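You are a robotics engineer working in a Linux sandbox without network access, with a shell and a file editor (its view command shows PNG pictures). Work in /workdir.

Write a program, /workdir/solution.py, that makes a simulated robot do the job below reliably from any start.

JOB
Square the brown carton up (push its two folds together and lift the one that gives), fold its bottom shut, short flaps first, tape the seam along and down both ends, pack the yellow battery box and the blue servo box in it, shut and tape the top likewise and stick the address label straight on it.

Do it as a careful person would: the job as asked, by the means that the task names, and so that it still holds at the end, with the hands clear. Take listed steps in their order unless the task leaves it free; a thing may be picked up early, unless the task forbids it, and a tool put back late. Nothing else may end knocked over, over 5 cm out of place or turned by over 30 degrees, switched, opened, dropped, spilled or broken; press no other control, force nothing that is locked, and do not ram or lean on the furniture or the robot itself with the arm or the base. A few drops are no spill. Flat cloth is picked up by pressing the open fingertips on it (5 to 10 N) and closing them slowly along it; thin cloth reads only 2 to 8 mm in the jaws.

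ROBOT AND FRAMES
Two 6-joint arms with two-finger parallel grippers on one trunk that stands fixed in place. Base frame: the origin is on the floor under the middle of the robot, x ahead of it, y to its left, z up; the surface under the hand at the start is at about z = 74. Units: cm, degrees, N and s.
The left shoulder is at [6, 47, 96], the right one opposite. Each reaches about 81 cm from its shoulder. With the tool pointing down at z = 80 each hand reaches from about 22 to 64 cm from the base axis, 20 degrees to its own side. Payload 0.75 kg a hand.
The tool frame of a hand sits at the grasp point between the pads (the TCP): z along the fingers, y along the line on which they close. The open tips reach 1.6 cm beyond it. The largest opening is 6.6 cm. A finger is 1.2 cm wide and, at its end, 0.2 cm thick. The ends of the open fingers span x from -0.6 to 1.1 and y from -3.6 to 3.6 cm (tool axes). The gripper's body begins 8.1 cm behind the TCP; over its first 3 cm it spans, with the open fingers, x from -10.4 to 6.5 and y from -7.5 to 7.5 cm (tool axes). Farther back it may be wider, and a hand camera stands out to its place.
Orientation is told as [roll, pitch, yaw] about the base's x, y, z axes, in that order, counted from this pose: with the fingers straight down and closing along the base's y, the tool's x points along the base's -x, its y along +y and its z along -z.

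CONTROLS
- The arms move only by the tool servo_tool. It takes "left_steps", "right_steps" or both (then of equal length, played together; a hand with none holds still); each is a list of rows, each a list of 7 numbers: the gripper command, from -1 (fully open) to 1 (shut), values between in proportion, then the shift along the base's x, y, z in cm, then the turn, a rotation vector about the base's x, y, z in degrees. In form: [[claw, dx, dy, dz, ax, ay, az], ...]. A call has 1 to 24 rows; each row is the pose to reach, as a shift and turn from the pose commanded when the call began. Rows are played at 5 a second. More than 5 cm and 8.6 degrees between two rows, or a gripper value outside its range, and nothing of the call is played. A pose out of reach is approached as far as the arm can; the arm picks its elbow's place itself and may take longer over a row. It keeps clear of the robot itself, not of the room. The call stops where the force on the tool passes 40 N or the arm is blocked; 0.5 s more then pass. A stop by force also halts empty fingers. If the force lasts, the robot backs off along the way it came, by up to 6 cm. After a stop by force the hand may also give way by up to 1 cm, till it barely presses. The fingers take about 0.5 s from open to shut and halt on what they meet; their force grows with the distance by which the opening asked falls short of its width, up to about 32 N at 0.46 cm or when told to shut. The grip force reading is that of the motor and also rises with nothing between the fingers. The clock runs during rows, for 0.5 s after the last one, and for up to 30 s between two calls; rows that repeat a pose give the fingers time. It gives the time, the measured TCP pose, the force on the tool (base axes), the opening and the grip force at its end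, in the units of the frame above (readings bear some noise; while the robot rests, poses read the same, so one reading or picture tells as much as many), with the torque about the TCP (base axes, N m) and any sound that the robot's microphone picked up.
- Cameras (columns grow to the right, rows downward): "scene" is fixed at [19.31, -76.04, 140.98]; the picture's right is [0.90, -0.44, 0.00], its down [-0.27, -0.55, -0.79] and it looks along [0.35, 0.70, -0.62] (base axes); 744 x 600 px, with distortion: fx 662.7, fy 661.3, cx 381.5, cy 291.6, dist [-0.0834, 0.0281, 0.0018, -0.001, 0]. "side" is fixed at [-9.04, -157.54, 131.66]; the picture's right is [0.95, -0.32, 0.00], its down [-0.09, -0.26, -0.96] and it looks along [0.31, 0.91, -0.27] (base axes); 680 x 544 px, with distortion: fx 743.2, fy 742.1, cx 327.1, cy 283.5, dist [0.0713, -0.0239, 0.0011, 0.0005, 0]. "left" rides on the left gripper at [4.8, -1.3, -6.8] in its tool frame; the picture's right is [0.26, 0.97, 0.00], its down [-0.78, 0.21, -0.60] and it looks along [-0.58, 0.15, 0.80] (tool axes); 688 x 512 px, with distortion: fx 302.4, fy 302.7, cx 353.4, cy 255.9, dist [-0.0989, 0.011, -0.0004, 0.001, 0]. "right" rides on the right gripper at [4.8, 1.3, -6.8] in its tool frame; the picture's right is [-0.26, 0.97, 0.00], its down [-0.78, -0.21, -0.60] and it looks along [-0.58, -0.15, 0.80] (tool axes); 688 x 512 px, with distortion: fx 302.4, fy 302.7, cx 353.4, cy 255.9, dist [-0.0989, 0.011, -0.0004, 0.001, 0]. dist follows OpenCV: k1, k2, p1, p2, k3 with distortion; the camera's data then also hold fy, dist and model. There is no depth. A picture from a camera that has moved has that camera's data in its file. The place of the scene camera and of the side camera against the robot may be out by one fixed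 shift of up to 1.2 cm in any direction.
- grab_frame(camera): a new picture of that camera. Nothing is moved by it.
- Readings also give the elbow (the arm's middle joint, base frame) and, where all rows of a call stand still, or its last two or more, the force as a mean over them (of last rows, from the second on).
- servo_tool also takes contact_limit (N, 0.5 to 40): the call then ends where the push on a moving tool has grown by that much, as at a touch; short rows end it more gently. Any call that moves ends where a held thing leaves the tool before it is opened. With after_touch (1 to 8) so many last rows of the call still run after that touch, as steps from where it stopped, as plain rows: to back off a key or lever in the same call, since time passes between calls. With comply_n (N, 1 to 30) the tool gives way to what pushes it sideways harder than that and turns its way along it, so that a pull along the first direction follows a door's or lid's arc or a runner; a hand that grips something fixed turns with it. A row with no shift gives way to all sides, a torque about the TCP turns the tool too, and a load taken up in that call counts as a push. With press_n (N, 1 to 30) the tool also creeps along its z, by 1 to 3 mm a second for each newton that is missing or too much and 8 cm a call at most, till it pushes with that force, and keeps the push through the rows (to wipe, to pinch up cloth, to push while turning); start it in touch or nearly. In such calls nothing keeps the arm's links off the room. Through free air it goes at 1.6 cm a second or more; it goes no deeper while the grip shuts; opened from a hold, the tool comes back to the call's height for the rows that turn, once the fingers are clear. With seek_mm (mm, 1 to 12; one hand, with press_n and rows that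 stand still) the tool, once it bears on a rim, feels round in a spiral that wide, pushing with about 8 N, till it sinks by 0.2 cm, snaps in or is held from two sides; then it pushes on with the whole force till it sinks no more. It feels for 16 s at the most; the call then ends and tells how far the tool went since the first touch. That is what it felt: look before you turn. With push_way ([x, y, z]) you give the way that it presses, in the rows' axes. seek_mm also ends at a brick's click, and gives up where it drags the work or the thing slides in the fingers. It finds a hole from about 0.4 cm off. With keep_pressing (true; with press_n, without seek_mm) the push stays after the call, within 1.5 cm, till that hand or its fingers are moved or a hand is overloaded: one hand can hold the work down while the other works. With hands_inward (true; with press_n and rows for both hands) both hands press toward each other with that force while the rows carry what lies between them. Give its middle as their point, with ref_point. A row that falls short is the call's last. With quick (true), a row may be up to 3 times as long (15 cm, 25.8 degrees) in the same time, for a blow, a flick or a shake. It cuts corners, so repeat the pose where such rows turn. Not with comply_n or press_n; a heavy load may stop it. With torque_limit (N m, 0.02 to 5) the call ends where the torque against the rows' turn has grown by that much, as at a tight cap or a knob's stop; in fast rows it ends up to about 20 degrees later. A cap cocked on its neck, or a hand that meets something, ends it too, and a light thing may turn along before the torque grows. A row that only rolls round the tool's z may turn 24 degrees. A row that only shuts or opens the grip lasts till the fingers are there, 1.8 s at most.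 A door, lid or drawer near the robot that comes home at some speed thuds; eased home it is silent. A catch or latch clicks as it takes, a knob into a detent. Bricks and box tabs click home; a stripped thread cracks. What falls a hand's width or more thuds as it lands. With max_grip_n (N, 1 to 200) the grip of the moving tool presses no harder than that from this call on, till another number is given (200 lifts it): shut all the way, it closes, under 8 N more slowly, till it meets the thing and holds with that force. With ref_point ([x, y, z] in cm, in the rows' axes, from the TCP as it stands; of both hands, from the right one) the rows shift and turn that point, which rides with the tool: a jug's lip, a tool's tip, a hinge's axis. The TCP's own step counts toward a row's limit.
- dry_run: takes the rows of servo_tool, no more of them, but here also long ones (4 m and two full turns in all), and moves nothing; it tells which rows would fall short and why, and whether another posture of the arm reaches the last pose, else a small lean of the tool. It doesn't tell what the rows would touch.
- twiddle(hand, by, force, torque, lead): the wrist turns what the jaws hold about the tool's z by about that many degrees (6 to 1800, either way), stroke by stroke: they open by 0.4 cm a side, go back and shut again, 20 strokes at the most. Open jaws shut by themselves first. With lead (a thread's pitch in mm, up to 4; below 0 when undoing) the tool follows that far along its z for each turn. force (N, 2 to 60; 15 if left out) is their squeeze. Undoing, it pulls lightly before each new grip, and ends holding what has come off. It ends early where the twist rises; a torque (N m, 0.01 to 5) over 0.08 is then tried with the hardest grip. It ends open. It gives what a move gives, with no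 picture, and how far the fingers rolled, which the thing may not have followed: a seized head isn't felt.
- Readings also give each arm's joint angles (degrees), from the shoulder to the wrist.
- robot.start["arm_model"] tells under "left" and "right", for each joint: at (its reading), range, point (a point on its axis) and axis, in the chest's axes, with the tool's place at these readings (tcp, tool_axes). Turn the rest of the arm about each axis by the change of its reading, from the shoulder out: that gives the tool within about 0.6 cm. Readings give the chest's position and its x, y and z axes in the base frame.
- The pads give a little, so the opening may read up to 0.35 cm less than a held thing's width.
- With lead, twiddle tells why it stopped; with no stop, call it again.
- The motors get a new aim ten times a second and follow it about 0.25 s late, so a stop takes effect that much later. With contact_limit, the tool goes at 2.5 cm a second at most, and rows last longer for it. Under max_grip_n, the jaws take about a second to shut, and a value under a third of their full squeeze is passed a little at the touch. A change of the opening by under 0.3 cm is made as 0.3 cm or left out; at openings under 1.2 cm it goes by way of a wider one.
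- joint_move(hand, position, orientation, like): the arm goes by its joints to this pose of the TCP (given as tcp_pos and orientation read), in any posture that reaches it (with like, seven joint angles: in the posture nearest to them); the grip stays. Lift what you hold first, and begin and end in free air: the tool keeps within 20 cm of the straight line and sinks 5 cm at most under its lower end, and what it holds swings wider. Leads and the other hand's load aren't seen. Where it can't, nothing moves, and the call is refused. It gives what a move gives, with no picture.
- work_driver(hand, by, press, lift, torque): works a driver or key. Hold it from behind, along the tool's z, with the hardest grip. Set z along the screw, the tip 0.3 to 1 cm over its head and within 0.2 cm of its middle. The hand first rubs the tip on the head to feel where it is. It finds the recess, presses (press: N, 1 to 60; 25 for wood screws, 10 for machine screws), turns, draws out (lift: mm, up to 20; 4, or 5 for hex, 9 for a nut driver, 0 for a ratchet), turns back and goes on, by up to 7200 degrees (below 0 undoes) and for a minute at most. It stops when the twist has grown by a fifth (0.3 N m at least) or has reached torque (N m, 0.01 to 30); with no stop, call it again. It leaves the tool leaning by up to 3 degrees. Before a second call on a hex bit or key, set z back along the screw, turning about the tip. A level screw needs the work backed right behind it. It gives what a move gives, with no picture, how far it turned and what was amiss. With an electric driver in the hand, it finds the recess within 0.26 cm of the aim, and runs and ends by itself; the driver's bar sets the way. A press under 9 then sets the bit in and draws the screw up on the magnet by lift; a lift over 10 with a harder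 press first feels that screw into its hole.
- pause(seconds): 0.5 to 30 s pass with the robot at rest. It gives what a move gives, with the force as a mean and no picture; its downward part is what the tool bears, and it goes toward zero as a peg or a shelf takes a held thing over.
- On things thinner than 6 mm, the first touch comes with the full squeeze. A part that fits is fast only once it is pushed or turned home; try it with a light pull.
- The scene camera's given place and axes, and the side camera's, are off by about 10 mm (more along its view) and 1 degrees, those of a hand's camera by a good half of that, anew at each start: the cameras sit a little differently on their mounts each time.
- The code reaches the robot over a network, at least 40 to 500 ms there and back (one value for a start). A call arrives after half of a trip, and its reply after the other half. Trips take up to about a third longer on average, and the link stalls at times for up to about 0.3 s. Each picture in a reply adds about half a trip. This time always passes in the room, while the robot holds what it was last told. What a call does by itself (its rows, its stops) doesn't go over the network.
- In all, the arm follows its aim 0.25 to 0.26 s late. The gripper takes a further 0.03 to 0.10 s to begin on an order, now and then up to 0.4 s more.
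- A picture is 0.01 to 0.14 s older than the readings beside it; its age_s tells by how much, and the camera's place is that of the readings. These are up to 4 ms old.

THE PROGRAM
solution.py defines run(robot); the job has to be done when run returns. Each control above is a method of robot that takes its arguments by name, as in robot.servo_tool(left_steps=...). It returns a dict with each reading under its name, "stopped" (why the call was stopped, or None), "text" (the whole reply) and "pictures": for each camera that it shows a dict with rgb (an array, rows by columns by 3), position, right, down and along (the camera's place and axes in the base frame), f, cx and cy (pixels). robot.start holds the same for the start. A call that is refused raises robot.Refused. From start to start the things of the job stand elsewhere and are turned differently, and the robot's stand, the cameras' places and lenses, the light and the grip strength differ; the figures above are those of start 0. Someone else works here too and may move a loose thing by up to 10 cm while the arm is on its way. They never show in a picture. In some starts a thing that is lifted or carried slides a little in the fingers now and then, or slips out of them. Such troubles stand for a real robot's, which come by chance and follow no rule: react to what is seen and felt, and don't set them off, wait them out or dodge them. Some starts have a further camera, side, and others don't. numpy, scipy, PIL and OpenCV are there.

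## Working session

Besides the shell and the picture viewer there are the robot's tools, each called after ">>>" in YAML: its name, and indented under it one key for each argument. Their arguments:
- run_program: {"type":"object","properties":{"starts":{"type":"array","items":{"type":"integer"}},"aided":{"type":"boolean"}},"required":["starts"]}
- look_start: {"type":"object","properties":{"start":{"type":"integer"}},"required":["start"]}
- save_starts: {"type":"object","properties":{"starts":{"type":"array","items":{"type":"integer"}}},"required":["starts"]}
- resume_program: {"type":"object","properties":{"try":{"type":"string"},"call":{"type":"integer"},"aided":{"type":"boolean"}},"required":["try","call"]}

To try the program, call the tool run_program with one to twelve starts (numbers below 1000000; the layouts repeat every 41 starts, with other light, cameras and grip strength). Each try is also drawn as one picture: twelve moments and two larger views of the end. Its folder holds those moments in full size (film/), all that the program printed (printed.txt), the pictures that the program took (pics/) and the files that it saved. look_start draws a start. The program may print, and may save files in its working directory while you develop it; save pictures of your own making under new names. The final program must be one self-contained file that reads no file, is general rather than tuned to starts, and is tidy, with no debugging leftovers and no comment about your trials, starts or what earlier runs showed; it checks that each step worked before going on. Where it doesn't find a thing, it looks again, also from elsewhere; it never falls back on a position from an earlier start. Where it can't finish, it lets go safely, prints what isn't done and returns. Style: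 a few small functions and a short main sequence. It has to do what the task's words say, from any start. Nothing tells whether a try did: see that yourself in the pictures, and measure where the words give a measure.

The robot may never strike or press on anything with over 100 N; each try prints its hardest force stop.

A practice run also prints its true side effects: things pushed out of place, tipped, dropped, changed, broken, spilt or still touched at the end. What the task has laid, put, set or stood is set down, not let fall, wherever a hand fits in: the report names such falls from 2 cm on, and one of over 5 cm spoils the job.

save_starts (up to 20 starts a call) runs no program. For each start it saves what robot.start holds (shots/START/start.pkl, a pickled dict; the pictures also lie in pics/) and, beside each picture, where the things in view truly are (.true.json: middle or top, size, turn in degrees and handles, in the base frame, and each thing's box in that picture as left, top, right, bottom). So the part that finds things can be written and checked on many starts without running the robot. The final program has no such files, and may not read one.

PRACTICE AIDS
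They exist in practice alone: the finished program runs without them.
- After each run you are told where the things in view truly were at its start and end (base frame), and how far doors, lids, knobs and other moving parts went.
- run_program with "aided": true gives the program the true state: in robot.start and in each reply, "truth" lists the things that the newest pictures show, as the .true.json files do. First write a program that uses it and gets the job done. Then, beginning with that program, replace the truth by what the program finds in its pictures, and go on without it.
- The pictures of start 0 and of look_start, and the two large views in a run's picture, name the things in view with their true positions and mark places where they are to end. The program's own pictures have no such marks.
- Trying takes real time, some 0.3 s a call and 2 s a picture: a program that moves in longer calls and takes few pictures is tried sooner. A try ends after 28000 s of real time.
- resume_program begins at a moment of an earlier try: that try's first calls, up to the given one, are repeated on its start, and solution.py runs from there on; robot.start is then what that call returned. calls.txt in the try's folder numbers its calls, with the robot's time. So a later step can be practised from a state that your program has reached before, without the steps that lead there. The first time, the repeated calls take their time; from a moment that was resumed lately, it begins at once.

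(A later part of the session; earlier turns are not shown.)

```bash
cd /workdir && cat src/b_sight.py src/c_fit.py src/d_things.py
```

```text
# ---------------------------------------------------------------- the hand cameras

CAMERA = np.array([4.8, 1.3, -8.4])         # the right hand's, from the fingertips; the left one's is mirrored
SIGHT = np.array([-0.38, -0.12, 0.92])      # the way in which it sees past the fingers best
ASIDE = {'left': [28, 42, 104], 'right': [30, -56, 102]}
SURVEY = {      # joint angles from which the cameras see the table with the wrists set very differently
    'left': [[7, -19, 140, 74, 40, 104], [9, 10, 93, 35, 96, -12], [40, 30, 74, 41, 89, 1],
             [32, 40, 48, 45, 94, 100], [59, 5, 93, -1, 56, 101], [47, 33, 54, -10, 79, -99],
             [70, 10, 110, -69, 42, -112]],
    'right': [[-35, -19, 136, 63, 68, 84], [-17, 10, 107, 55, 80, 95], [35, -10, 137, 79, 39, 18],
              [31, 29, 72, 31, 90, 14], [40, 31, 53, -17, 99, -110], [54, 30, 75, -52, 93, -121],
              [41, -29, 139, -56, 66, -53]]}


class View:
    """A picture from a hand camera: projects points and casts rays in the base frame."""

    def __init__(self, picture, arm):
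        self.arm, self.reading, self.width = arm, arm.reading, arm.width
        self.rgb = np.ascontiguousarray(picture['rgb'])
        self.K = np.array([[picture['f'], 0, picture['cx']], [0, picture.get('fy', picture['f']), picture['cy']],
                           [0, 0, 1.0]])
        self.dist = np.array(picture.get('dist', np.zeros(5)), float)
        u, _, vt = np.linalg.svd(np.column_stack([picture['right'], picture['down'], picture['along']]))
        _, p, R = arm.reading
        self.in_hand = R.T @ (picture['position'] - p), R.T @ u @ vt
        self.place()

    def place(self):
        """Puts the camera where the arm's calibration says it is."""
        p, R = self.hand = self.arm.true_pose(*self.reading, self.arm.offset)
        self.p = p + R @ (self.in_hand[0] + self.arm.mount[:3])
        self.R = R @ spin(self.arm.mount[3:]) @ self.in_hand[1]
        self.cache = {}

    def project(self, points):
        c = (points - self.p) @ self.R
        x, y = (np.clip(c[..., k] / np.maximum(c[..., 2], 1e-3), -1.7, 1.7) for k in (0, 1))
        k1, k2, p1, p2, k3 = self.dist
        r2 = np.minimum(x * x + y * y, 3.0)
        k = 1 + r2 * (k1 + r2 * (k2 + r2 * k3))
        bent = x * k + 2 * p1 * x * y + p2 * (r2 + 2 * x * x), y * k + p1 * (r2 + 2 * y * y) + 2 * p2 * x * y
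        return np.stack(bent, -1) * self.K[[0, 1], [0, 1]] + self.K[:2, 2]

    def rays(self, pixels):
        """In the camera's axes."""
        flat = cv2.undistortPointsIter(np.reshape(pixels, (-1, 1, 2)).astype(float), self.K, self.dist, None, None,
                                       (cv2.TERM_CRITERIA_COUNT, 25, 0))[:, 0]
        return np.column_stack([flat, np.ones(len(flat))])

    def sample(self, image, points):
        """The image's values where the points are seen; zero outside the picture."""
        pixels = self.project(points).astype(np.float32)
        rows = pixels.reshape(-1, pixels.shape[-2], 2)
        values = np.concatenate([cv2.remap(image, part, None, cv2.INTER_LINEAR)
                                 for part in np.array_split(rows, len(rows) // 30000 + 1)])
        return values.reshape(pixels.shape[:-1] + image.shape[2:])

    def clear(self):
        """A mask of the picture without its rim and the hand's own fingers."""
        if 'clear' not in self.cache:
            mask = np.ones(self.rgb.shape[:2], np.float32)
            for side in (-1, 1):
                outline = (FINGER + self.width / 2 * Y) * [1, side, 1]
                pixels = self.project(self.hand[0] + outline @ self.hand[1].T)
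                pixels = np.concatenate([pixels, pixels[-4:] + [side * 150, 400], pixels[-4:] + [0, 400]])
                cv2.fillConvexPoly(mask, cv2.convexHull(pixels.astype(np.int32)), 0)
            self.cache['clear'] = cv2.erode(mask, np.ones((11, 11)), borderValue=0)
        return self.cache['clear']

    def sees(self, points):
        return self.sample(self.clear(), points) > 0.99

    def edges(self, blur):
        if blur not in self.cache:
            self.cache[blur] = edge_field(self.rgb, self.clear(), blur)
        return self.cache[blur]


def grid(low, high, z, per_cm):
    """Level points in rows of y and columns of x."""
    x, y = np.meshgrid(*(np.arange(a, b, 1 / per_cm) for a, b in zip(low, high)))
    return np.stack([x, y, np.full_like(x, z)], -1)


def table_features(view):
    """Places, rays and descriptors of the features in a view, found as if seen from straight above."""
    low, per_cm = np.array([18, -60]), 11
    points = grid(low, [72, 32], TABLE, per_cm)
    steep = np.linalg.norm(points - view.p, axis=-1) < 1.8 * (view.p[2] - TABLE)
    mask = cv2.erode((view.sees(points) & steep).astype(np.uint8), np.ones((7, 7)))
    image = view.sample(view.rgb[..., 2] // 2 + view.rgb[..., 1] // 2, points)
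    found, descriptors = cv2.SIFT_create(contrastThreshold=0.006).detectAndCompute(image, mask)
    best = np.argsort([-f.response for f in found])[:2500]
    places = np.array([point(low + np.array(found[k].pt) / per_cm - 0.25 / per_cm, TABLE) for k in best])
    return places, view.rays(view.project(places)), descriptors[best]


def matched_rays(views):
    """For features that look alike in two views: the views' numbers, the rays, and whether they fit a plane."""
    features, out = [table_features(v) for v in views], []
    for (i, a), (j, b) in itertools.combinations(enumerate(features), 2):
        pairs = np.array([(m.queryIdx, m.trainIdx) for m, other in cv2.BFMatcher().knnMatch(a[2], b[2], k=2)
                          if m.distance < 0.85 * other.distance], int).reshape(-1, 2)
        pairs = pairs[np.linalg.norm(a[0][pairs[:, 0]] - b[0][pairs[:, 1]], axis=1) < 10]
        if len(pairs) >= 10:
            good = cv2.findHomography(a[0][pairs[:, 0], :2], b[0][pairs[:, 1], :2], cv2.RANSAC, 0.3)[1].ravel()
            out += [(i, j, a[1][m], b[1][n], bool(g) and good.sum() >= 12) for (m, n), g in zip(pairs, good)]
    return [np.array(column) for column in zip(*out)]


def calibrate(arms, views):
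    """Finds the joints' offsets and the cameras' mounts at which all views agree. Gives what is left of the error."""
    first, second, first_ray, second_ray, use = matched_rays(views)
    spread = np.tile([1, 0.25, 0.25, 3, 3, 3, 0.7, 0.7, 0.9, 0.5, 0.5, 0.5], 2)

    def meeting(x):
        """How far each two rays miss each other, how high over the table they meet, and at what angle."""
        for arm, part in zip(arms, x.reshape(2, 2, 6)):
            arm.offset, arm.mount = part
        for v in views:
            v.place()
        places, axes = np.array([v.p for v in views]), np.array([v.R for v in views])
        ways = [np.einsum('nij,nj->ni', axes[k], ray) for k, ray in ((first, first_ray), (second, second_ray))]
        slopes = [w[:, :2] / w[:, 2:] for w in ways]
        hits = [places[k, :2] + s * (TABLE - places[k, 2:]) for k, s in zip((first, second), slopes)]
        gap, parallax = hits[0] - hits[1], slopes[0] - slopes[1]
        angle = np.linalg.norm(parallax, axis=1)
        return ((gap[:, 0] * parallax[:, 1] - gap[:, 1] * parallax[:, 0]) / angle,
                -(gap * parallax).sum(1) / angle ** 2, angle)

    def errors(x, noise, use, level):
        miss, height, angle = meeting(x)
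        e = np.concatenate([miss[use], (height * angle)[level]]) / noise
        return np.concatenate([np.sign(e) * np.sqrt(np.log1p(e * e)) * 0.5, x / spread])

    x, level = np.zeros(24), np.zeros_like(use)
    for noise in (1.0, 0.2, 0.1, 0.07, 0.07):
        x = least_squares(errors, x, args=(noise, use, level), x_scale=spread, max_nfev=10).x
        miss, height, angle = meeting(x)
        if noise < 1:
            use = (np.abs(miss) < 0.3) & (height > -1.5) & (height < 12)
            heights = np.arange(-1.5, 1.5, 0.02)
            density = np.exp(-((height[use & (angle > 0.3), None] - heights) / 0.15) ** 2).sum(0)
            peaks = (density == ndimage.maximum_filter1d(density, 31)) & (density > 0.35 * density.max())
            level = use & (np.abs(height - heights[peaks][0]) < 0.2 + 0.05 / angle) & (angle > 0.2)
    print('CAL', use.sum(), level.sum(), np.bincount(np.r_[first[use], second[use]]), np.median(np.abs(miss[use])).round(3), heights[peaks], '\n', x.reshape(2, 12))  #DEV
    return np.median(np.abs(miss[use]))


def photo(bot, arm):
    return View(bot.robot.grab_frame(camera=arm.side)['pictures'][arm.side], arm)


def look(bot, arm, target, distance, *sights):
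    """Pictures of the target from that distance, looking about along each sight. The hand starts high and empty."""
    views, mirror = [], np.array([1, arm.mirror[0], 1])
    for sight in sights or [-UP]:
        options = []
        for lean, roll in itertools.product((0, 0.2, 0.4, 0.7), range(0, 360, 20)):
            way = unit(unit(sight) + lean * heading(bearing(target - arm.shoulder)))
            R = turn(way, roll) @ tool(way, Y) @ tool(SIGHT * mirror, Y).T
            p = target - distance * way - R @ (CAMERA * mirror)
            q, hand = arm.joints(p, R), hand_points(p, R)
            free = np.all((hand[:, 0] < 60) & ((hand[:, 0] > 20) | (hand[:, 2] > 93)))
            if free and arm.slack(p, R) > 6 and q[4] > 15 and abs(q[3]) < 100:
                options.append((np.abs(q - arm.q).sum() + 500 * lean, p, R))
        if options:
            _, p, R = min(options, key=lambda o: o[0])
            bot.travel({arm: (p, R, OPEN)})
            bot.pause()
            views.append(photo(bot, arm))
    if not views:
        raise Trouble('there is no place to look from')
    keep('look', views)  #DEV
    return views


def rise(bot, *arms, height=95):
    """The hands go straight up, drawing in where they have to."""
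    goals = {}
    for arm in arms:
        p = point(arm.aim, max(arm.aim[2], height))
        while arm.slack(p, arm.aim_R) < -90:
            p = p - heading(bearing(p - arm.shoulder))
        goals[arm] = [(p,)]
    bot.check(bot.go(goals, free=True))


def stand_aside(bot, *arms):
    """The hands rise and go to the sides."""
    rise(bot, *arms)
    bot.travel({arm: (np.array(ASIDE[arm.side], float), DOWN, OPEN) for arm in arms})


def survey(bot):
    """Looks over the table with both hands, and calibrates them on what they see."""
    views = []
    stand_aside(bot, *bot.arms)
    for arm in bot.arms:
        for q in SURVEY[arm.side]:
            bot.travel({arm: (*arm.forward(np.array(q, float)), OPEN)})
            bot.pause()
            views.append(photo(bot, arm))
        stand_aside(bot, arm)
    keep('survey', views)  #DEV
    if calibrate(bot.arms, views) > 0.1:
        raise Trouble('the hand cameras do not agree')
    for arm in bot.arms:
        arm.read(bot.reply)
        arm.rest()
    return views


# ---------------------------------------------------------------- fitting shapes to pictures

def edge_field(rgb, clear, blur):
    """Where a picture has edges and which way they run: the cosine and sine of twice their normal's angle."""
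    image = cv2.GaussianBlur(np.log(rgb.astype(np.float32) + 15), (0, 0), 0.8)
    dy, dx = np.gradient(image, axis=(0, 1))
    energy = cv2.GaussianBlur((dx * dx + dy * dy).mean(2), (0, 0), 1.6) + 0.009 ** 2
    field = np.stack([(dx * dx - dy * dy).mean(2), (2 * dx * dy).mean(2)], -1) * (clear / energy)[..., None]
    return cv2.GaussianBlur(field, (0, 0), blur) * np.float32(np.sqrt(1 + blur ** 2 / 2))


def hidden(eye, points, faces):
    """Which points the faces (parallelograms) hide from the eye."""
    a, b = faces[:, 1] - faces[:, 0], faces[:, 3] - faces[:, 0]
    frames = np.linalg.inv(np.stack([a, b, np.cross(a, b) / np.linalg.norm(np.cross(a, b), axis=1)[:, None]], -1))
    e = np.einsum('fij,fj->fi', frames, eye - faces[:, 0])
    p = np.einsum('fij,nfj->nfi', frames, points[:, None] - faces[:, 0])
    t = e[:, 2] / (e[:, 2] - p[..., 2] + 1e-9)
    hit = e[:, :2] + t[..., None] * (p[..., :2] - e[:, :2])
    return ((t > 0) & (t < 0.998) & (hit > 0).all(-1) & (hit < 1).all(-1)).any(1)


def agreement(views, shape, guess, spacing):
    """Gives a function that scores many poses near the guess by how well the shape's edges lie on the views' edges,
    and the number of places at which it compares them."""
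    faces = shape(guess[None])[0]
    ends = np.roll(faces, -1, 1).reshape(-1, 3)
    counts = np.round(np.linalg.norm(ends - faces.reshape(-1, 3), axis=1) / spacing).astype(int)
    edge = np.repeat(np.arange(len(counts)), counts)
    part = np.concatenate([(np.arange(n) + 0.5) / max(n, 1) for n in counts])[:, None]

    def marks(x):
        faces = shape(x)
        a, b = (f.reshape(len(x), -1, 3)[:, edge] for f in (faces, np.roll(faces, -1, 2)))
        return (a + part * (b - a)).astype(np.float32), (b - a).astype(np.float32)

    points = marks(guess[None])[0][0]
    shown = [v.sees(points) & ~hidden(v.p, points, faces) for v in views]

    def score(x, blur):
        points, ways = marks(x)
        total = np.zeros(len(x))
        for v, seen in zip(views, shown):
            if seen.any():
                here = v.project(points[:, seen])
                dx, dy = np.moveaxis(v.project(points[:, seen] + 0.02 * ways[:, seen]) - here, -1, 0)
                field = cv2.remap(v.edges(blur), here.astype(np.float32), None, cv2.INTER_LINEAR)
                total += ((field[..., 0] * (dy * dy - dx * dx) - field[..., 1] * 2 * dx * dy)
                          / (dx * dx + dy * dy + 1e-9)).sum(1)
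        return total / max(np.sum(shown), 20)

    return score, np.sum(shown)


def fit(views, shape, guess, spread, tries=1200, spacing=1.5):
    """The pose near the guess at which the shape fits the views best, and how well it fits."""
    random, guess, spread = np.random.default_rng(0), np.array(guess, float), np.array(spread, float)
    crowd = guess + spread * random.normal(size=(tries, len(guess)))
    for blur, rounds in ((5, 5), (2, 6), (0.6, 6)):
        score = agreement(views, shape, crowd[:20].mean(0) if blur < 5 else guess, spacing)[0]
        for _ in range(rounds):
            crowd = crowd[np.argsort(-score(crowd, blur))[:40]]
            a, b, c = crowd[random.integers(0, 40, (3, 200))]
            steps = spread * random.normal(size=a.shape) * (random.random(a.shape) < 0.4) * 0.1 * blur
            crowd = np.concatenate([crowd, a + 0.6 * (b - c) + steps * random.random((200, 1))])
    scores = score(crowd, 0.6)
    return crowd[scores.argmax()], scores.max()


def placed(faces, x):
    """Faces put on the table at the places and turns x[:, :3]."""
    c, s = (f(np.radians(x[:, 2]))[:, None, None] for f in (np.cos, np.sin))
    along, across, up = np.moveaxis(faces + np.zeros((len(x), 1, 1, 1)), -1, 0)
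    return np.stack([x[:, 0, None, None] + c * along - s * across, x[:, 1, None, None] + s * along + c * across,
                     TABLE + up], -1)


def face(corner, a, b):
    corner, a, b = np.broadcast_arrays(corner, a, b)
    return np.stack([corner, corner + a, corner + a + b, corner + b], -2)


def block(size, middle=(0, 0), foot=0.0):
    """The top and the sides of a block."""
    a, b, c = np.diag(size)
    low = point(middle, foot) - (a + b) / 2
    return np.array([face(low + c, a, b), face(low, a, c), face(low + b, a, c), face(low, b, c), face(low + a, b, c)])


def mosaic(views, images, points):
    """The views' images at the points, blended so that the steepest views count most."""
    weights = np.array([v.sees(points) * ((v.p[2] - points[..., 2]) / np.linalg.norm(points - v.p, axis=-1)) ** 4
                        for v in views])
    values = np.array([v.sample(image, points) for v, image in zip(views, images)])
    return np.einsum('vij,vij...->ij...', weights / (weights.sum(0) + 0.02), values)


class Plan:
    """The table from straight above, pieced together from views at one height; shapes are fitted to it roughly."""
    low, high, per_cm, p = np.array([16, -86]), np.array([76, 38]), 4, np.array([45, 0, 1e4])

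    def __init__(self, views, height):
        self.views, self.points = views, grid(self.low, self.high, TABLE + height, self.per_cm)
        self.rgb = mosaic(views, [cv2.GaussianBlur(v.rgb, (0, 0), 1) for v in views], self.points)

    def project(self, points):
        return (points[..., :2] - self.low) * self.per_cm

    def sees(self, points):
        return np.ones(points.shape[:-1], bool)

    def edges(self, blur):
        return edge_field(self.rgb, 1.0, blur).astype(np.float32)


# ---------------------------------------------------------------- the things

CARD, FLAP = 0.35, 7.0
LENGTH, WIDTH, HEIGHT = 20.0, 14.0, 9.1         # inside the carton
BOXES = {'yellow': (11.0, 3.5, 3.5), 'blue': (7.0, 4.8, 2.8)}


def tube(corner_angle, upper, lower=None):
    """The carton's faces about its middle, its length along x. Flaps go round from the one at -y, 0 is straight."""
    a = np.radians(corner_angle)
    side = np.column_stack([np.cos(a), np.sin(a), 0 * a])
    corner, faces = -LENGTH / 2 * X - WIDTH / 2 * side, []
    for k, way in enumerate((X + 0 * side, side, -X + 0 * side, -side)):
        length, half = (WIDTH, HEIGHT / 2 - CARD) if k % 2 else (LENGTH, HEIGHT / 2)
        out = np.cross(way, UP)
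        faces.append(face(corner + CARD * out - half * UP, length * way, 2 * half * UP))
        for end, flaps in ((UP, upper), (-UP, lower)):
            if flaps is not None:
                c, s = (f(np.radians(flaps))[..., k, None] for f in (np.cos, np.sin))
                faces.append(face(corner + 0.3 * way + half * end + CARD * (c * out + s * end),
                                  (length - 0.6) * way, FLAP * (c * end - s * out)))
        corner = corner + length * way
    return np.stack(faces, 1)


def lying_carton(x):
    """x: the middle of the long wall on the table, its heading, the corner angle and that of the flap nearest on top."""
    a = x[:, 3, None, None]
    along, up, across = np.moveaxis(tube(x[:, 3], np.zeros(4), x[:, 4:] * [0, 0, 1, 0]), -1, 0)
    return placed(np.stack([along + WIDTH / 2 * cos(a), across, up + WIDTH / 2 * sin(a) + CARD], -1), x)


def flat_carton(x):
    return lying_carton(np.column_stack([x, np.tile((2, 0), (len(x), 1))]))


def ring(middle, radius, height):
    corners = [point(middle, height) + radius * heading(a) for a in range(0, 361, 24)]
    return np.array([face(a, b - a, 0.02 * unit(np.cross(UP, b - a))) for a, b in zip(corners, corners[1:])])


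HANDLE, HUB = block((12.4, 2.2, 3.2), (-9.0, -1.7), 1.3), ring((3.3, 0.9), 3.75, 5.5)
GUN = np.concatenate([HANDLE, HUB, ring((3.3, 0.9), 5.3, 5.4)])
LABEL = block((7.6, 11.4, 7.5))[:1]
FEEDER = np.concatenate([LABEL, block((11.8, 10.9, 7.4), (0, 2.95))])


def tint(view, colour):
    """How much each pixel has that colour, from 0 to 1."""
    r, g, b = np.moveaxis(np.log(cv2.GaussianBlur(view.rgb, (0, 0), 1).astype(np.float32) + 8), -1, 0)
    lead = {'yellow': g - b - 2.5 * np.abs(r - g) - 0.06, 'blue': b - r - 0.28, 'red': r - 2 * g + b - 0.3}[colour]
    return np.clip(lead / 0.15, 0, 1) * (view.rgb.max(2) > 45)


def spots(views, colour, outlines, turns):
    """The two likeliest poses at which these level outlines are filled with that colour."""
    points = grid(Plan.low, Plan.high, TABLE + outlines[0][0, 2], 3)
    plan, scores = mosaic(views, [tint(v, colour) for v in views], points).astype(np.float32), []
    for angle in turns:
        inside = np.zeros((121, 121), np.float32)
        for outline in outlines:
            cv2.fillConvexPoly(inside, np.round(60 + 3 * outline @ turn(UP, angle).T)[:, :2].astype(np.int32), 1)
        around = cv2.dilate(inside, np.ones((9, 9))) - inside
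        scores.append(cv2.filter2D(plan, -1, inside / inside.sum() - 0.5 * around / around.sum(),
                                   borderType=cv2.BORDER_CONSTANT))
    scores, out = np.array(scores), []
    while len(out) < 2 and scores.max() > 0.25:
        k, i, j = np.unravel_index(scores.argmax(), scores.shape)
        out.append((*points[i, j, :2], turns[k]))
        scores[:, np.linalg.norm(points - points[i, j], axis=-1) < 7] = 0
    return out


def best_fit(views, faces, guesses, least=0.6):
    """The pose at which these faces fit best, tried from each guess; None where none fits well."""
    def near(guess):
        return fit(views, lambda x: placed(faces, x), guess, (0.6, 0.6, 6), 600, 0.8)

    fits = [near(guess) for guess in guesses]
    fits += [near(pose) for pose, _ in fits]
    print('   fits', *[f'{x} {s:.2f}' for x, s in sorted(fits, key=lambda f: -f[1])[:1]], np.array([s for _, s in fits]))  #DEV
    pose, score = max(fits, key=lambda f: f[1], default=(None, 0))
    return pose if score > least else None


def find_box(views, colour, foot=0.0):
    faces = block(BOXES[colour], foot=foot)
    return best_fit(views, faces, spots(views, colour, faces[:1], range(0, 180, 10)), 0.9)


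def find_gun(views):
    return best_fit(views, GUN, spots(views, 'red', [HANDLE[0], HUB[:, 0]], range(-60, 61, 5)))


def find_label(views):
    rough = fit([Plan(views, 7.5)], lambda x: placed(FEEDER[:2], x), (56, 12, -90), (5, 8, 14), 12000)[0]
    return best_fit(views, FEEDER, [rough])


def find_flat_carton(views):
    rough = fit([Plan(views, 1)], flat_carton, (40, -9, -90), (7, 8, 28), 20000)[0]
    pose, score = fit(views, flat_carton, rough, (0.4, 0.4, 1.5), 300)
    print('   carton', rough, pose, score)  #DEV
    return pose if score > 0.6 else None
```

```bash
cd /workdir && cat src/e_clear.py src/f_square.py
```

```text
# ---------------------------------------------------------------- making room

FINDERS = {'carton': find_flat_carton, 'gun': find_gun, 'label': find_label,
           'yellow': lambda views: find_box(views, 'yellow'), 'blue': lambda views: find_box(views, 'blue')}
SWEEP = {'left': [(38, 20), (48, 12), (36, 4)], 'right': [(42, -12), (52, -25), (38, -35), (46, -50), (38, -65)]}
GUN_GRIP = (-5.2, -1.7, 0.8)        # on the gun's handle, next to the roll


def locate(bot, name, finder=None):
    """Looks for a thing where it was last seen, and else all over the table."""
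    finder = finder or FINDERS[name]
    places = [(arm, xy) for arm in bot.arms for xy in SWEEP[arm.side] if not arm.busy]
    if bot.places.get(name) is not None:
        xy = bot.places[name][:2]
        places.sort(key=lambda place: np.linalg.norm(place[1] - xy))
        places.insert(0, (bot.L if xy[1] > 6 else bot.R, xy))
    for arm, xy in places:
        make_way(bot, arm)
        pose = finder(look(bot, arm, point(xy, TABLE + 2), 32 if name in ('gun', 'carton') else 27))
        if pose is not None:
            bot.places[name] = pose
            versus(name, pose)  #DEV
            return Frame(pose)
    raise Trouble(f'the {name} thing is not to be seen')


def confirm(bot, arm, shape, frame):
    """A last look from where the hand is, just before it touches a thing. Gives the thing's frame."""
    pose, score = fit([photo(bot, arm)], shape, frame.pose, (0.5, 0.5, 2), 500, 1)
    print('   confirm', pose - frame.pose, round(score, 2))  #DEV
    if score < 0.5 or np.any(np.abs(pose - frame.pose) > (1.5, 1.5, 8)):
        raise Trouble('a thing is not where it was seen')
    return Frame(pose)


def make_way(bot, arm):
    """The other hand stands aside, and this one is high."""
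    other = bot.L if arm is bot.R else bot.R
    if abs(other.p[1]) < 30 and not other.busy:
        stand_aside(bot, other)
    if arm.p[2] < 88:
        rise(bot, arm, height=89)


def take_stock(bot):
    views = survey(bot)
    for name, finder in FINDERS.items():
        bot.places[name] = finder(views)
    gauge(bot)  #DEV
    for name in FINDERS:
        if bot.places[name] is None:
            locate(bot, name)
    corners = flat_carton(np.array([bot.places['carton'], opening_place(bot)]))
    row = min(-43, corners[..., 1].min() - 5)
    bot.parking = {'blue': (35, row, 85), 'yellow': (48, row, 20), 'gun': (45, min(row - 15, bot.places['gun'][1]), 0)}


def grip_gun(bot, roll, force=200):
    """The right hand takes the gun by its handle, with its camera turned by that much. Gives where the gun lay."""
    arm, gun = bot.R, locate(bot, 'gun')
    for _ in range(3):
        p, R = gun.at(*GUN_GRIP), turn(UP, gun.pose[2] + roll) @ DOWN
        bot.travel({arm: (p + 11 * UP, R, OPEN)})
        seen = best_fit([photo(bot, arm)], GUN, [gun.pose])
        if seen is not None and np.linalg.norm(seen[:2] - gun.pose[:2]) < 1:
            bot.reach({arm: [(p + 4.5 * UP, R, 4.6)]})
            bot.check(bot.move(arm, p, step=1))
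            if not 1.6 < bot.grip(arm, SHUT, force) < 2.7:
                raise Trouble('the gun is not in the fingers')
            return gun
        gun = locate(bot, 'gun')
    raise Trouble('the gun is not where it was seen')


def let_go(bot, arm, opening, height=89):
    bot.grip(arm, opening)
    bot.check(bot.move(arm, arm.aim - 5 * arm.aim_R[:, 2], step=1.5, free=True))
    rise(bot, arm, height=height)


def withdraw(bot, arm):
    """Wherever the hand is, it eases off, lets go and rises."""
    arm.rest()
    arm.busy = False
    if arm.p[2] < 97:
        bot.move(arm, grip=min(max(arm.grip, arm.width + 1.6), OPEN), max_grip_n=200)
        bot.move(arm, arm.aim - 4 * arm.aim_R[:, 2] + UP, step=1.2, free=True)
        rise(bot, arm, height=97)


def slide_gun(bot, goal):
    """Slides the gun over the table to a place. Gives where it lay."""
    was = grip_gun(bot, 0)
    bot.check(bot.move(bot.R, Frame(goal).at(*GUN_GRIP) + 0.3 * UP, turn(UP, goal[2]) @ DOWN, step=1.5))
    let_go(bot, bot.R, 4.6)
    bot.places['gun'] = np.array(goal, float)
    if np.any(np.abs(locate(bot, 'gun').pose - goal) > (2.5, 2.5, 12)):
        raise Trouble('the gun has not followed')
    return was.pose


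def park_gun(bot):
    bot.places.setdefault('home', bot.places['gun'])
    was = slide_gun(bot, bot.parking['gun'])
    if np.linalg.norm(was[:2] - bot.places['home'][:2]) < 12:
        bot.places['home'] = was


def clearance(bot, points, but):
    """How far the points keep from the table and from the things on it, but one."""
    shapes = [('label', LABEL), ('label', FEEDER[1:]), ('gun', HANDLE), ('gun', block((17.5, 12.5, 5.5), (6.6, 0))),
              ('carton', block((LENGTH + 1, WIDTH + 1, ON_FLAPS if bot.rim else 0)))]
    gaps = [points[:, 2] - TABLE + 0.5]
    for name, faces in shapes + [(colour, block(size)) for colour, size in BOXES.items()]:
        if name != but and faces[..., 2].max() > 0 and bot.places[name] is not None:
            local = Frame(bot.places[name]).local(points)
            gaps.append(np.maximum(faces.min((0, 1)) - local, local - faces.max((0, 1))).max(1))
    return np.min(gaps)


def box_hold(box, colour, foot, pitch, shift=0.0, roll=0.0):
    """The hand's pose on a box that it takes across, tipped along the box by pitch and across it by roll."""
    R = turn(box.u, roll) @ turn(box.v, pitch) @ turn(UP, box.pose[2]) @ DOWN
    return box.at(shift, 0, foot + BOXES[colour][2] - 1.6), R


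def plan_grasp(bot, colour, foot):
    """The hand and its hold that take a box most upright and clear of other things; best the right hand."""
    options = []
    for arm, half, pitch, roll, shift in itertools.product(bot.arms, (0, 180), range(-45, 46, 15), range(-20, 21, 10),
                                                           (0, -1, 1)):
        box, hold = Frame(bot.places[colour] + (0, 0, half)), (pitch, shift * (BOXES[colour][0] / 4 - 0.7))
        p, R = box_hold(box, colour, foot, *hold, roll)
        if min(arm.slack(p - back * R[:, 2], R) for back in (0, 8)) > 4 and arm.joints(p, R)[4] > 12:
            hand = np.concatenate([hand_points(p - back * R[:, 2], R, BOXES[colour][1] + 1.6) for back in (0, 2)])
            cost = abs(pitch) / 12 + abs(roll) / 4 + abs(shift) + 5 * (arm is bot.L) + abs(arm.joints(p, R)[5]) / 200
            options.append((cost + 15 * max(0, 1 - clearance(bot, hand, colour)), arm, box, hold, roll))
    if not options:
        raise Trouble(f'the {colour} box is out of reach')
    print('   grasp', [(round(o[0], 1), o[1].side, o[3], o[4]) for o in sorted(options, key=lambda o: o[0])[:2]])  #DEV
    return min(options, key=lambda o: o[0])[1:]


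def pick_box(bot, colour, foot, plan=plan_grasp):
    """Finds a box and lifts it a little. Gives the hand and its hold."""
    size = BOXES[colour]
    for _ in range(4):
        locate(bot, colour, lambda views: find_box(views, colour, foot))
        arm, box, hold, roll = plan(bot, colour, foot)
        p, R = box_hold(box, colour, foot, *hold, roll)
        make_way(bot, arm)
        bot.travel({arm: (p - 8 * R[:, 2] + (4 + abs(hold[0]) / 15) * UP, R, OPEN)})
        bot.reach({arm: [(p - 7 * R[:, 2],)]})
        seen = best_fit([photo(bot, arm)], block(size, foot=foot), [box.pose], 0.9)
        if seen is not None and np.all(np.abs(seen - box.pose) < (1, 1, 8)):
            p, R = box_hold(Frame(seen), colour, foot, *hold, roll)
            bot.reach({arm: [(p - 3.5 * R[:, 2], R, size[1] + 1.6)]})
            bot.check(bot.move(arm, p, step=0.8))
            if abs(bot.grip(arm, SHUT, 15) - size[1]) > 0.6:
                raise Trouble(f'the {colour} box is not in the fingers')
            back = -heading(bot.places['label'][2] + 90)
            bot.check(bot.go({arm: [(p + 3 * UP,), (p + 3.5 * UP + 1.5 * back,), (p + 4.5 * UP + 2 * back,)]}, step=1))
            return arm, hold
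    raise Trouble(f'the {colour} box is not where it was seen')


def put_box(bot, arm, colour, hold, places):
    """Carries the box low to the first of the places (pose, foot) that the hand reaches well, and sets it down."""
    start = arm.aim, arm.aim_R, arm.grip
    for pose, foot in places:
        p, R = box_hold(Frame(pose), colour, foot, *hold)
        path = interpolate({arm: start}, {arm: [(point(p, arm.aim[2]), R), (p + 2 * UP,)]}, 2, 4)[arm]
        angles = [arm.joints(*stop[:2]) for stop in path]
        if min(arm.slack(*stop[:2]) for stop in path) > 2 and np.abs(np.diff(angles, axis=0)).max() < 25:
            bot.check(bot.play({arm: path}, free=True))
            bot.land(arm, p)
            let_go(bot, arm, BOXES[colour][1] + 1.6)
            bot.places[colour] = np.array(pose, float)
            return foot
    bot.move(arm, arm.aim - 4.3 * UP, step=1)
    raise Trouble(f'there is no way to carry the {colour} box')


def handover_places(bot, colour):
    """Free places that both hands reach, wholly on the flat carton or wholly off it."""
    carton, options = Frame(bot.places['carton']), []
    for pose in itertools.product(range(30, 42, 2), range(-8, 9, 2), range(-180, 180, 30)):
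        corners = placed(block(np.add(BOXES[colour], (1, 1, 0))), np.array([pose]))[0, 0]
        on = np.all(np.abs(carton.local(corners)[:, :2] - (7, 0)) < (17, 11.5), axis=1)
        if corners[:, 0].min() > 27 and clearance(bot, np.vstack([corners, corners.mean(0)]) - UP, colour) > 2:
            far = np.hypot(pose[0] - 6, abs(pose[1]) + 47)
            options.append((far + 12 * (on.any() and not on.all()) + abs(wrap(pose[2] - 40, 180)) / 30, pose, on.mean()))
    return [(pose, 1.1 * share) for _, pose, share in sorted(options)]


def park_box(bot, colour):
    """Takes a box out of the way to where the right hand can fetch it, by way of the left hand if need be."""
    foot = 0.0
    for _ in range(3):
        arm, hold = pick_box(bot, colour, foot)
        if arm is bot.R:
            x, y, way = bot.parking[colour]
            put_box(bot, arm, colour, hold, [((x, y, way + a + half), 0.0) for a in (0, 20, -20, 45, 90) for half in (0, 180)])
            return
        foot = put_box(bot, arm, colour, hold, handover_places(bot, colour))
    raise Trouble(f'the right hand does not get at the {colour} box')


def park_boxes(bot):
    for colour in sorted(BOXES, key=lambda c: bot.places[c][0] + bot.places[c][1]):
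        if bot.places[colour][1] > bot.parking[colour][1] + 3:
            park_box(bot, colour)


# ---------------------------------------------------------------- squaring the carton up

MOUTH = HEIGHT / 2 + FLAP       # from the carton's middle to the ends of its long flaps


def feeder_corners(bot, pose):
    """Where the corners of the label and its feeder are, seen from a pose."""
    return Frame(pose).local(placed(FEEDER[:2], bot.places['label'][None]).reshape(-1, 3))[:, :2]


def feeder_gap(bot, poses):
    """How far the label and its feeder keep from the far side and the left end of the flat carton at each pose."""
    return np.array([(feeder_corners(bot, pose) * [-1, 1] - (LENGTH / 2, MOUTH)).max(1).min() for pose in poses])


def opening_place(bot):
    """Where both hands work well on the flat carton."""
    for shift in np.arange(0, 1.01, 0.05):
        pose = np.array([38, -8, -60]) + shift * np.array([-2.5, -10, 3])
        if feeder_gap(bot, [pose])[0] > 2.7:
            break
    return pose


def see_lying(bot):
    """Looks at the lying carton and notes its corner angle. Gives its frame and the angle of its nearest flap."""
    guess, corner = Frame(bot.places['carton']), bot.corner
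    make_way(bot, bot.R)
    views = look(bot, bot.R, guess.at(7 * cos(corner), 0, 7 * sin(corner)), 30 + 4 * sin(corner),
                 0.2 * guess.v - (0.6 + corner / 130) * guess.u - UP, 0.6 * guess.v - UP)
    shapes = sorted(((2, 0), (2, -25), (10, -25), (30, -25), (55, -25), (82, -25)), key=lambda s: abs(s[0] - corner))
    for reach, likely in ((2, shapes[:2]), (5, shapes)):
        fits = [fit(views, lying_carton, (*guess.pose, a, flap), (reach, reach, 2 * reach, 2 + a / 12, 2 - flap / 3),
                    1500 * reach) for a, flap in likely]
        print('   fits', *[f'{x} {s:.2f}' for x, s in fits])  #DEV
        x, score = max(fits, key=lambda f: f[1])
        tr(bot, 'seen')  #DEV
        if score > 0.7 - reach / 50:
            bot.places['carton'], bot.corner = x[:3], x[3]
            return Frame(x[:3]), x[4]
    carton, bot.corner = locate(bot, 'carton'), 2
    return carton, 0


def drag_carton(bot, carton, goal):
    """Two fingertips draw the flat carton over the table and turn it, keeping it off the feeder."""
    arm, t = bot.R, np.linspace(0, 1, 37)[:, None]
    stir = 360 * t * np.ceil(abs(goal[2] - carton.pose[2]) / 27)        # it follows a turn only while it slides
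    circles = 2 * (cos(stir) - 1) * heading(35) + 2 * sin(stir) * heading(125)
    paths = [carton.pose + t * (goal - carton.pose) + circles - k * sin(180 * t) * [0.5, 1, 0] for k in range(7)]
    path = max(paths, key=lambda poses: min(feeder_gap(bot, poses[6:]).min(), 1.5))
    stops = [(Frame(pose).at(12, 0, 0.2), turn(UP, pose[2] + 90) @ DOWN) for pose in path]
    p, R = stops[0]
    make_way(bot, arm)
    bot.travel({arm: (p + 12 * UP, R, OPEN)})
    bot.reach({arm: [(p + 2.5 * UP,)]})
    bot.check(bot.move(arm, p, step=0.7))
    peek(bot, 'pressed')  #DEV
    bot.check(bot.go({arm: stops}, step=1, sweep=3))
    peek(bot, 'dragged')  #DEV
    bot.check(bot.move(arm, arm.aim + 4 * UP, step=1, free=True))
    bot.places['carton'] = goal


def blade(way, dip):
    """Tool axes with the fingers pointing that way and dipped below the level, one finger under the other."""
    return tool(cos(dip) * way - sin(dip) * UP, -UP)


def lift_flap(bot, carton):
    """A right fingertip gets under the upper layer's near flap and bends it up."""
    arm, R = bot.R, blade(carton.v, 46)
    middle = R @ [0, -2, 0]         # from the lower fingertip to between the fingers
    middle = middle + bot.feel(arm, carton.at(12, -MOUTH - 0.9, 0.2) + middle)

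    def at_edge(angle, lead):
        edge = carton.at(12, -HEIGHT / 2 - FLAP * cos(angle), 0.85 + FLAP * sin(angle))
        return edge + R @ [0, -lead, 0.6] + middle,

    bot.reach({arm: [(carton.at(12, -MOUTH - 0.6, 0.55) + middle,)]}, step=0.3)
    bot.check(bot.move(arm, *at_edge(0, 0.2), step=0.3))
    peek(bot, 'at edge')  #DEV
    for angles in ([5, 10, 15], [20, 25, 30], [35, 40, 45], [50, 55]):  #DEV
        bot.check(bot.go({arm: [at_edge(a, 1.1) for a in angles]}, step=0.5))
        peek(bot, f'flap {angles[-1]}')  #DEV
    bot.check(bot.go({arm: [at_edge(a, 0) for a in (45, 30, 15)] + [(carton.at(12, -14, 2.5) + middle,)]}, step=1))
    peek(bot, 'flap off')  #DEV


def lift_fold(bot, carton, R):
    """A left fingertip gets under the left fold, swings it up and lets it down again."""
    arm = bot.L

    def under(angle, radius):
        return carton.at(LENGTH / 2 - radius * cos(angle), -3, radius * sin(angle)) + middle,

    middle = R @ [0, -OPEN / 2 - 0.3, 0]
    bot.check(bot.go({arm: [(arm.aim + 5 * UP,), (under(0, 21.8)[0] + 4 * UP, R, OPEN)]}, free=True))
    middle = middle + bot.feel(arm, *under(0, 21.8))
    bot.reach({arm: [under(0.7, 21.4)]}, step=0.3)
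    peek(bot, 'ready')  #DEV
    bot.check(bot.go({arm: [under(0.8, 19.6), under(3, 18.9)]}, step=0.4))
    peek(bot, 'under')  #DEV
    bot.check(bot.go({arm: [under(a, 18.9) for a in range(5, 36, 5)]}, step=0.8))
    peek(bot, 'lifted')  #DEV
    bot.check(bot.go({arm: [under(a, 19) for a in range(30, 0, -5)] + [under(3, 23)]}, step=1.2))
    peek(bot, 'lowered')  #DEV


def prise_open(bot, carton):
    """Lifts the left fold while the lower layer is pinned down, so that the walls keep a little apart."""
    L, R = bot.arms
    left = blade(heading(carton.pose[2] - 30), 47)
    u = next((u for u in (2, 1, 0) if L.slack(carton.at(u, -2, 1.3), left) > 9), -1)
    hold = carton.at(u, -2, 1.3)
    bot.travel({L: (hold + 12 * UP, left, SHUT), R: (carton.at(12, -12, 12), blade(carton.v, 46), 4)})
    bot.reach({L: [(hold + 1.5 * UP,)]})
    bot.check(bot.move(L, hold - 0.5 * UP, step=0.6))
    bot.bear(L, 180 / (LENGTH / 2 + u))
    carton = confirm(bot, R, flat_carton, carton)
    lift_flap(bot, carton)
    bot.reach({R: [(carton.at(15, -13.5, 1.4), None, SHUT)]}, step=0.6)
    bot.check(bot.go({R: [(carton.at(15, -9, 1.2),), (carton.at(15, -9, 0.6),)]}, step=0.6))
    bot.bear(R, 16)
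    peek(bot, 'pinned')  #DEV
    if R.p[2] > TABLE + 0.95:
        raise Trouble('the upper flap has not come up')
    lift_fold(bot, carton, left)
    bot.check(bot.go({R: [(carton.at(15, -9, 1.3),), (carton.at(15, -14.5, 3),)]}, step=0.8, free=True))
    peek(bot, 'out')  #DEV
    rise(bot, L, R)
    bot.corner = 9


def right_fold(carton, angle, u, up):
    """A point near the outer edge of the right fold when the carton's corners have this angle."""
    return carton.at(LENGTH / 2 + WIDTH * cos(angle) + u, -0.5, CARD + WIDTH * sin(angle) + up)


def meet_folds(bot, carton, p, R):
    """The left fingertips come to the left fold, and the right hand to this pose. Gives the left hand's way out."""
    left = slant(heading(carton.pose[2] - 25), 42)
    stop = carton.at(-LENGTH / 2 - 0.3, -0.5, extent(left, SHUT, -UP) + 0.2)
    bot.travel({bot.L: (stop - 3 * carton.u + 13 * UP, left, SHUT), bot.R: (point(p, max(p[2] + 6, 86)), R, OPEN)})
    bot.reach({bot.L: [(stop - 2 * carton.u + UP,), (stop - 1.2 * carton.u,)], bot.R: [(p + 2 * UP,), (p,)]}, step=1.2)
    bot.check(bot.move(bot.L, stop, step=0.4))
    return {bot.L: [(stop - 5 * carton.u + 2 * UP,), (stop - 12 * carton.u + 15 * UP,)]}


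def push_folds(bot, carton, corner):
    """Pushes the folds together and lifts the right one, which gives: on past square, as the walls spring back."""
    def behind(angle, push, press):
        lean = np.interp(angle, (15, 60, 95, 125), (12, 0, -25, -41))
        R, depth = turn(carton.v, lean) @ upright, min(0.9, angle / 10)
        edge = right_fold(carton, angle, CARD + depth * sin(18 - lean) - push, -depth * cos(18 - lean) - press)
        return edge - R @ FINGER[int(R[:, 0] @ carton.u < 0)], R

    def pushing(angles):
        return {bot.R: [behind(a, np.interp(a, (10, 40, 80, 95), (1.6, 1.1, 0.9, 0.5)), np.interp(a, (10, 30), (0, 0.6)))
                        for a in angles if a > corner]}

    upright = bot.R.easier(carton.at(15, 0, 8), tool(-UP, carton.v))
    away = meet_folds(bot, carton, *behind(corner, -1.5, 0))
    bot.check(bot.go({bot.R: [behind(corner, 1.2, 0)]}, step=0.4))
    peek(bot, 'closed in')  #DEV
    for angles in ([15, 20, 30], [40, 50, 60], [70, 80], [90, 97]):  #DEV
        bot.check(bot.go(pushing(angles), step=0.7))
        peek(bot, f'at {angles[-1]}')  #DEV
    bot.check(bot.go(away))
    peek(bot, 'L away')  #DEV
    for angles in ([105, 115], [125], [130], [135]):  #DEV
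        bot.check(bot.go(pushing(angles), step=0.7))
        peek(bot, f'at {angles[-1]}')  #DEV
    bot.check(bot.go({bot.R: [behind(a, 0, np.interp(a, (80, 130), (-2.5, 0))) for a in range(130, 79, -10)]}, step=1))
    peek(bot, 'back')  #DEV
    rise(bot, *bot.arms, height=96)
    bot.corner = 85


def square_up(bot):
    for _ in range(9):
        carton, goal = see_lying(bot)[0], opening_place(bot)
        if bot.corner > 66:
            return
        if bot.corner > 5:
            push_folds(bot, carton, bot.corner)
        elif np.all(np.abs(carton.pose - goal) < (2, 2.5, 7)) and feeder_gap(bot, [carton.pose])[0] > 1.5:
            prise_open(bot, carton)
        else:
            drag_carton(bot, carton, goal)
        ck(bot, 'mid')  #DEV
    raise Trouble('the carton does not open')
```

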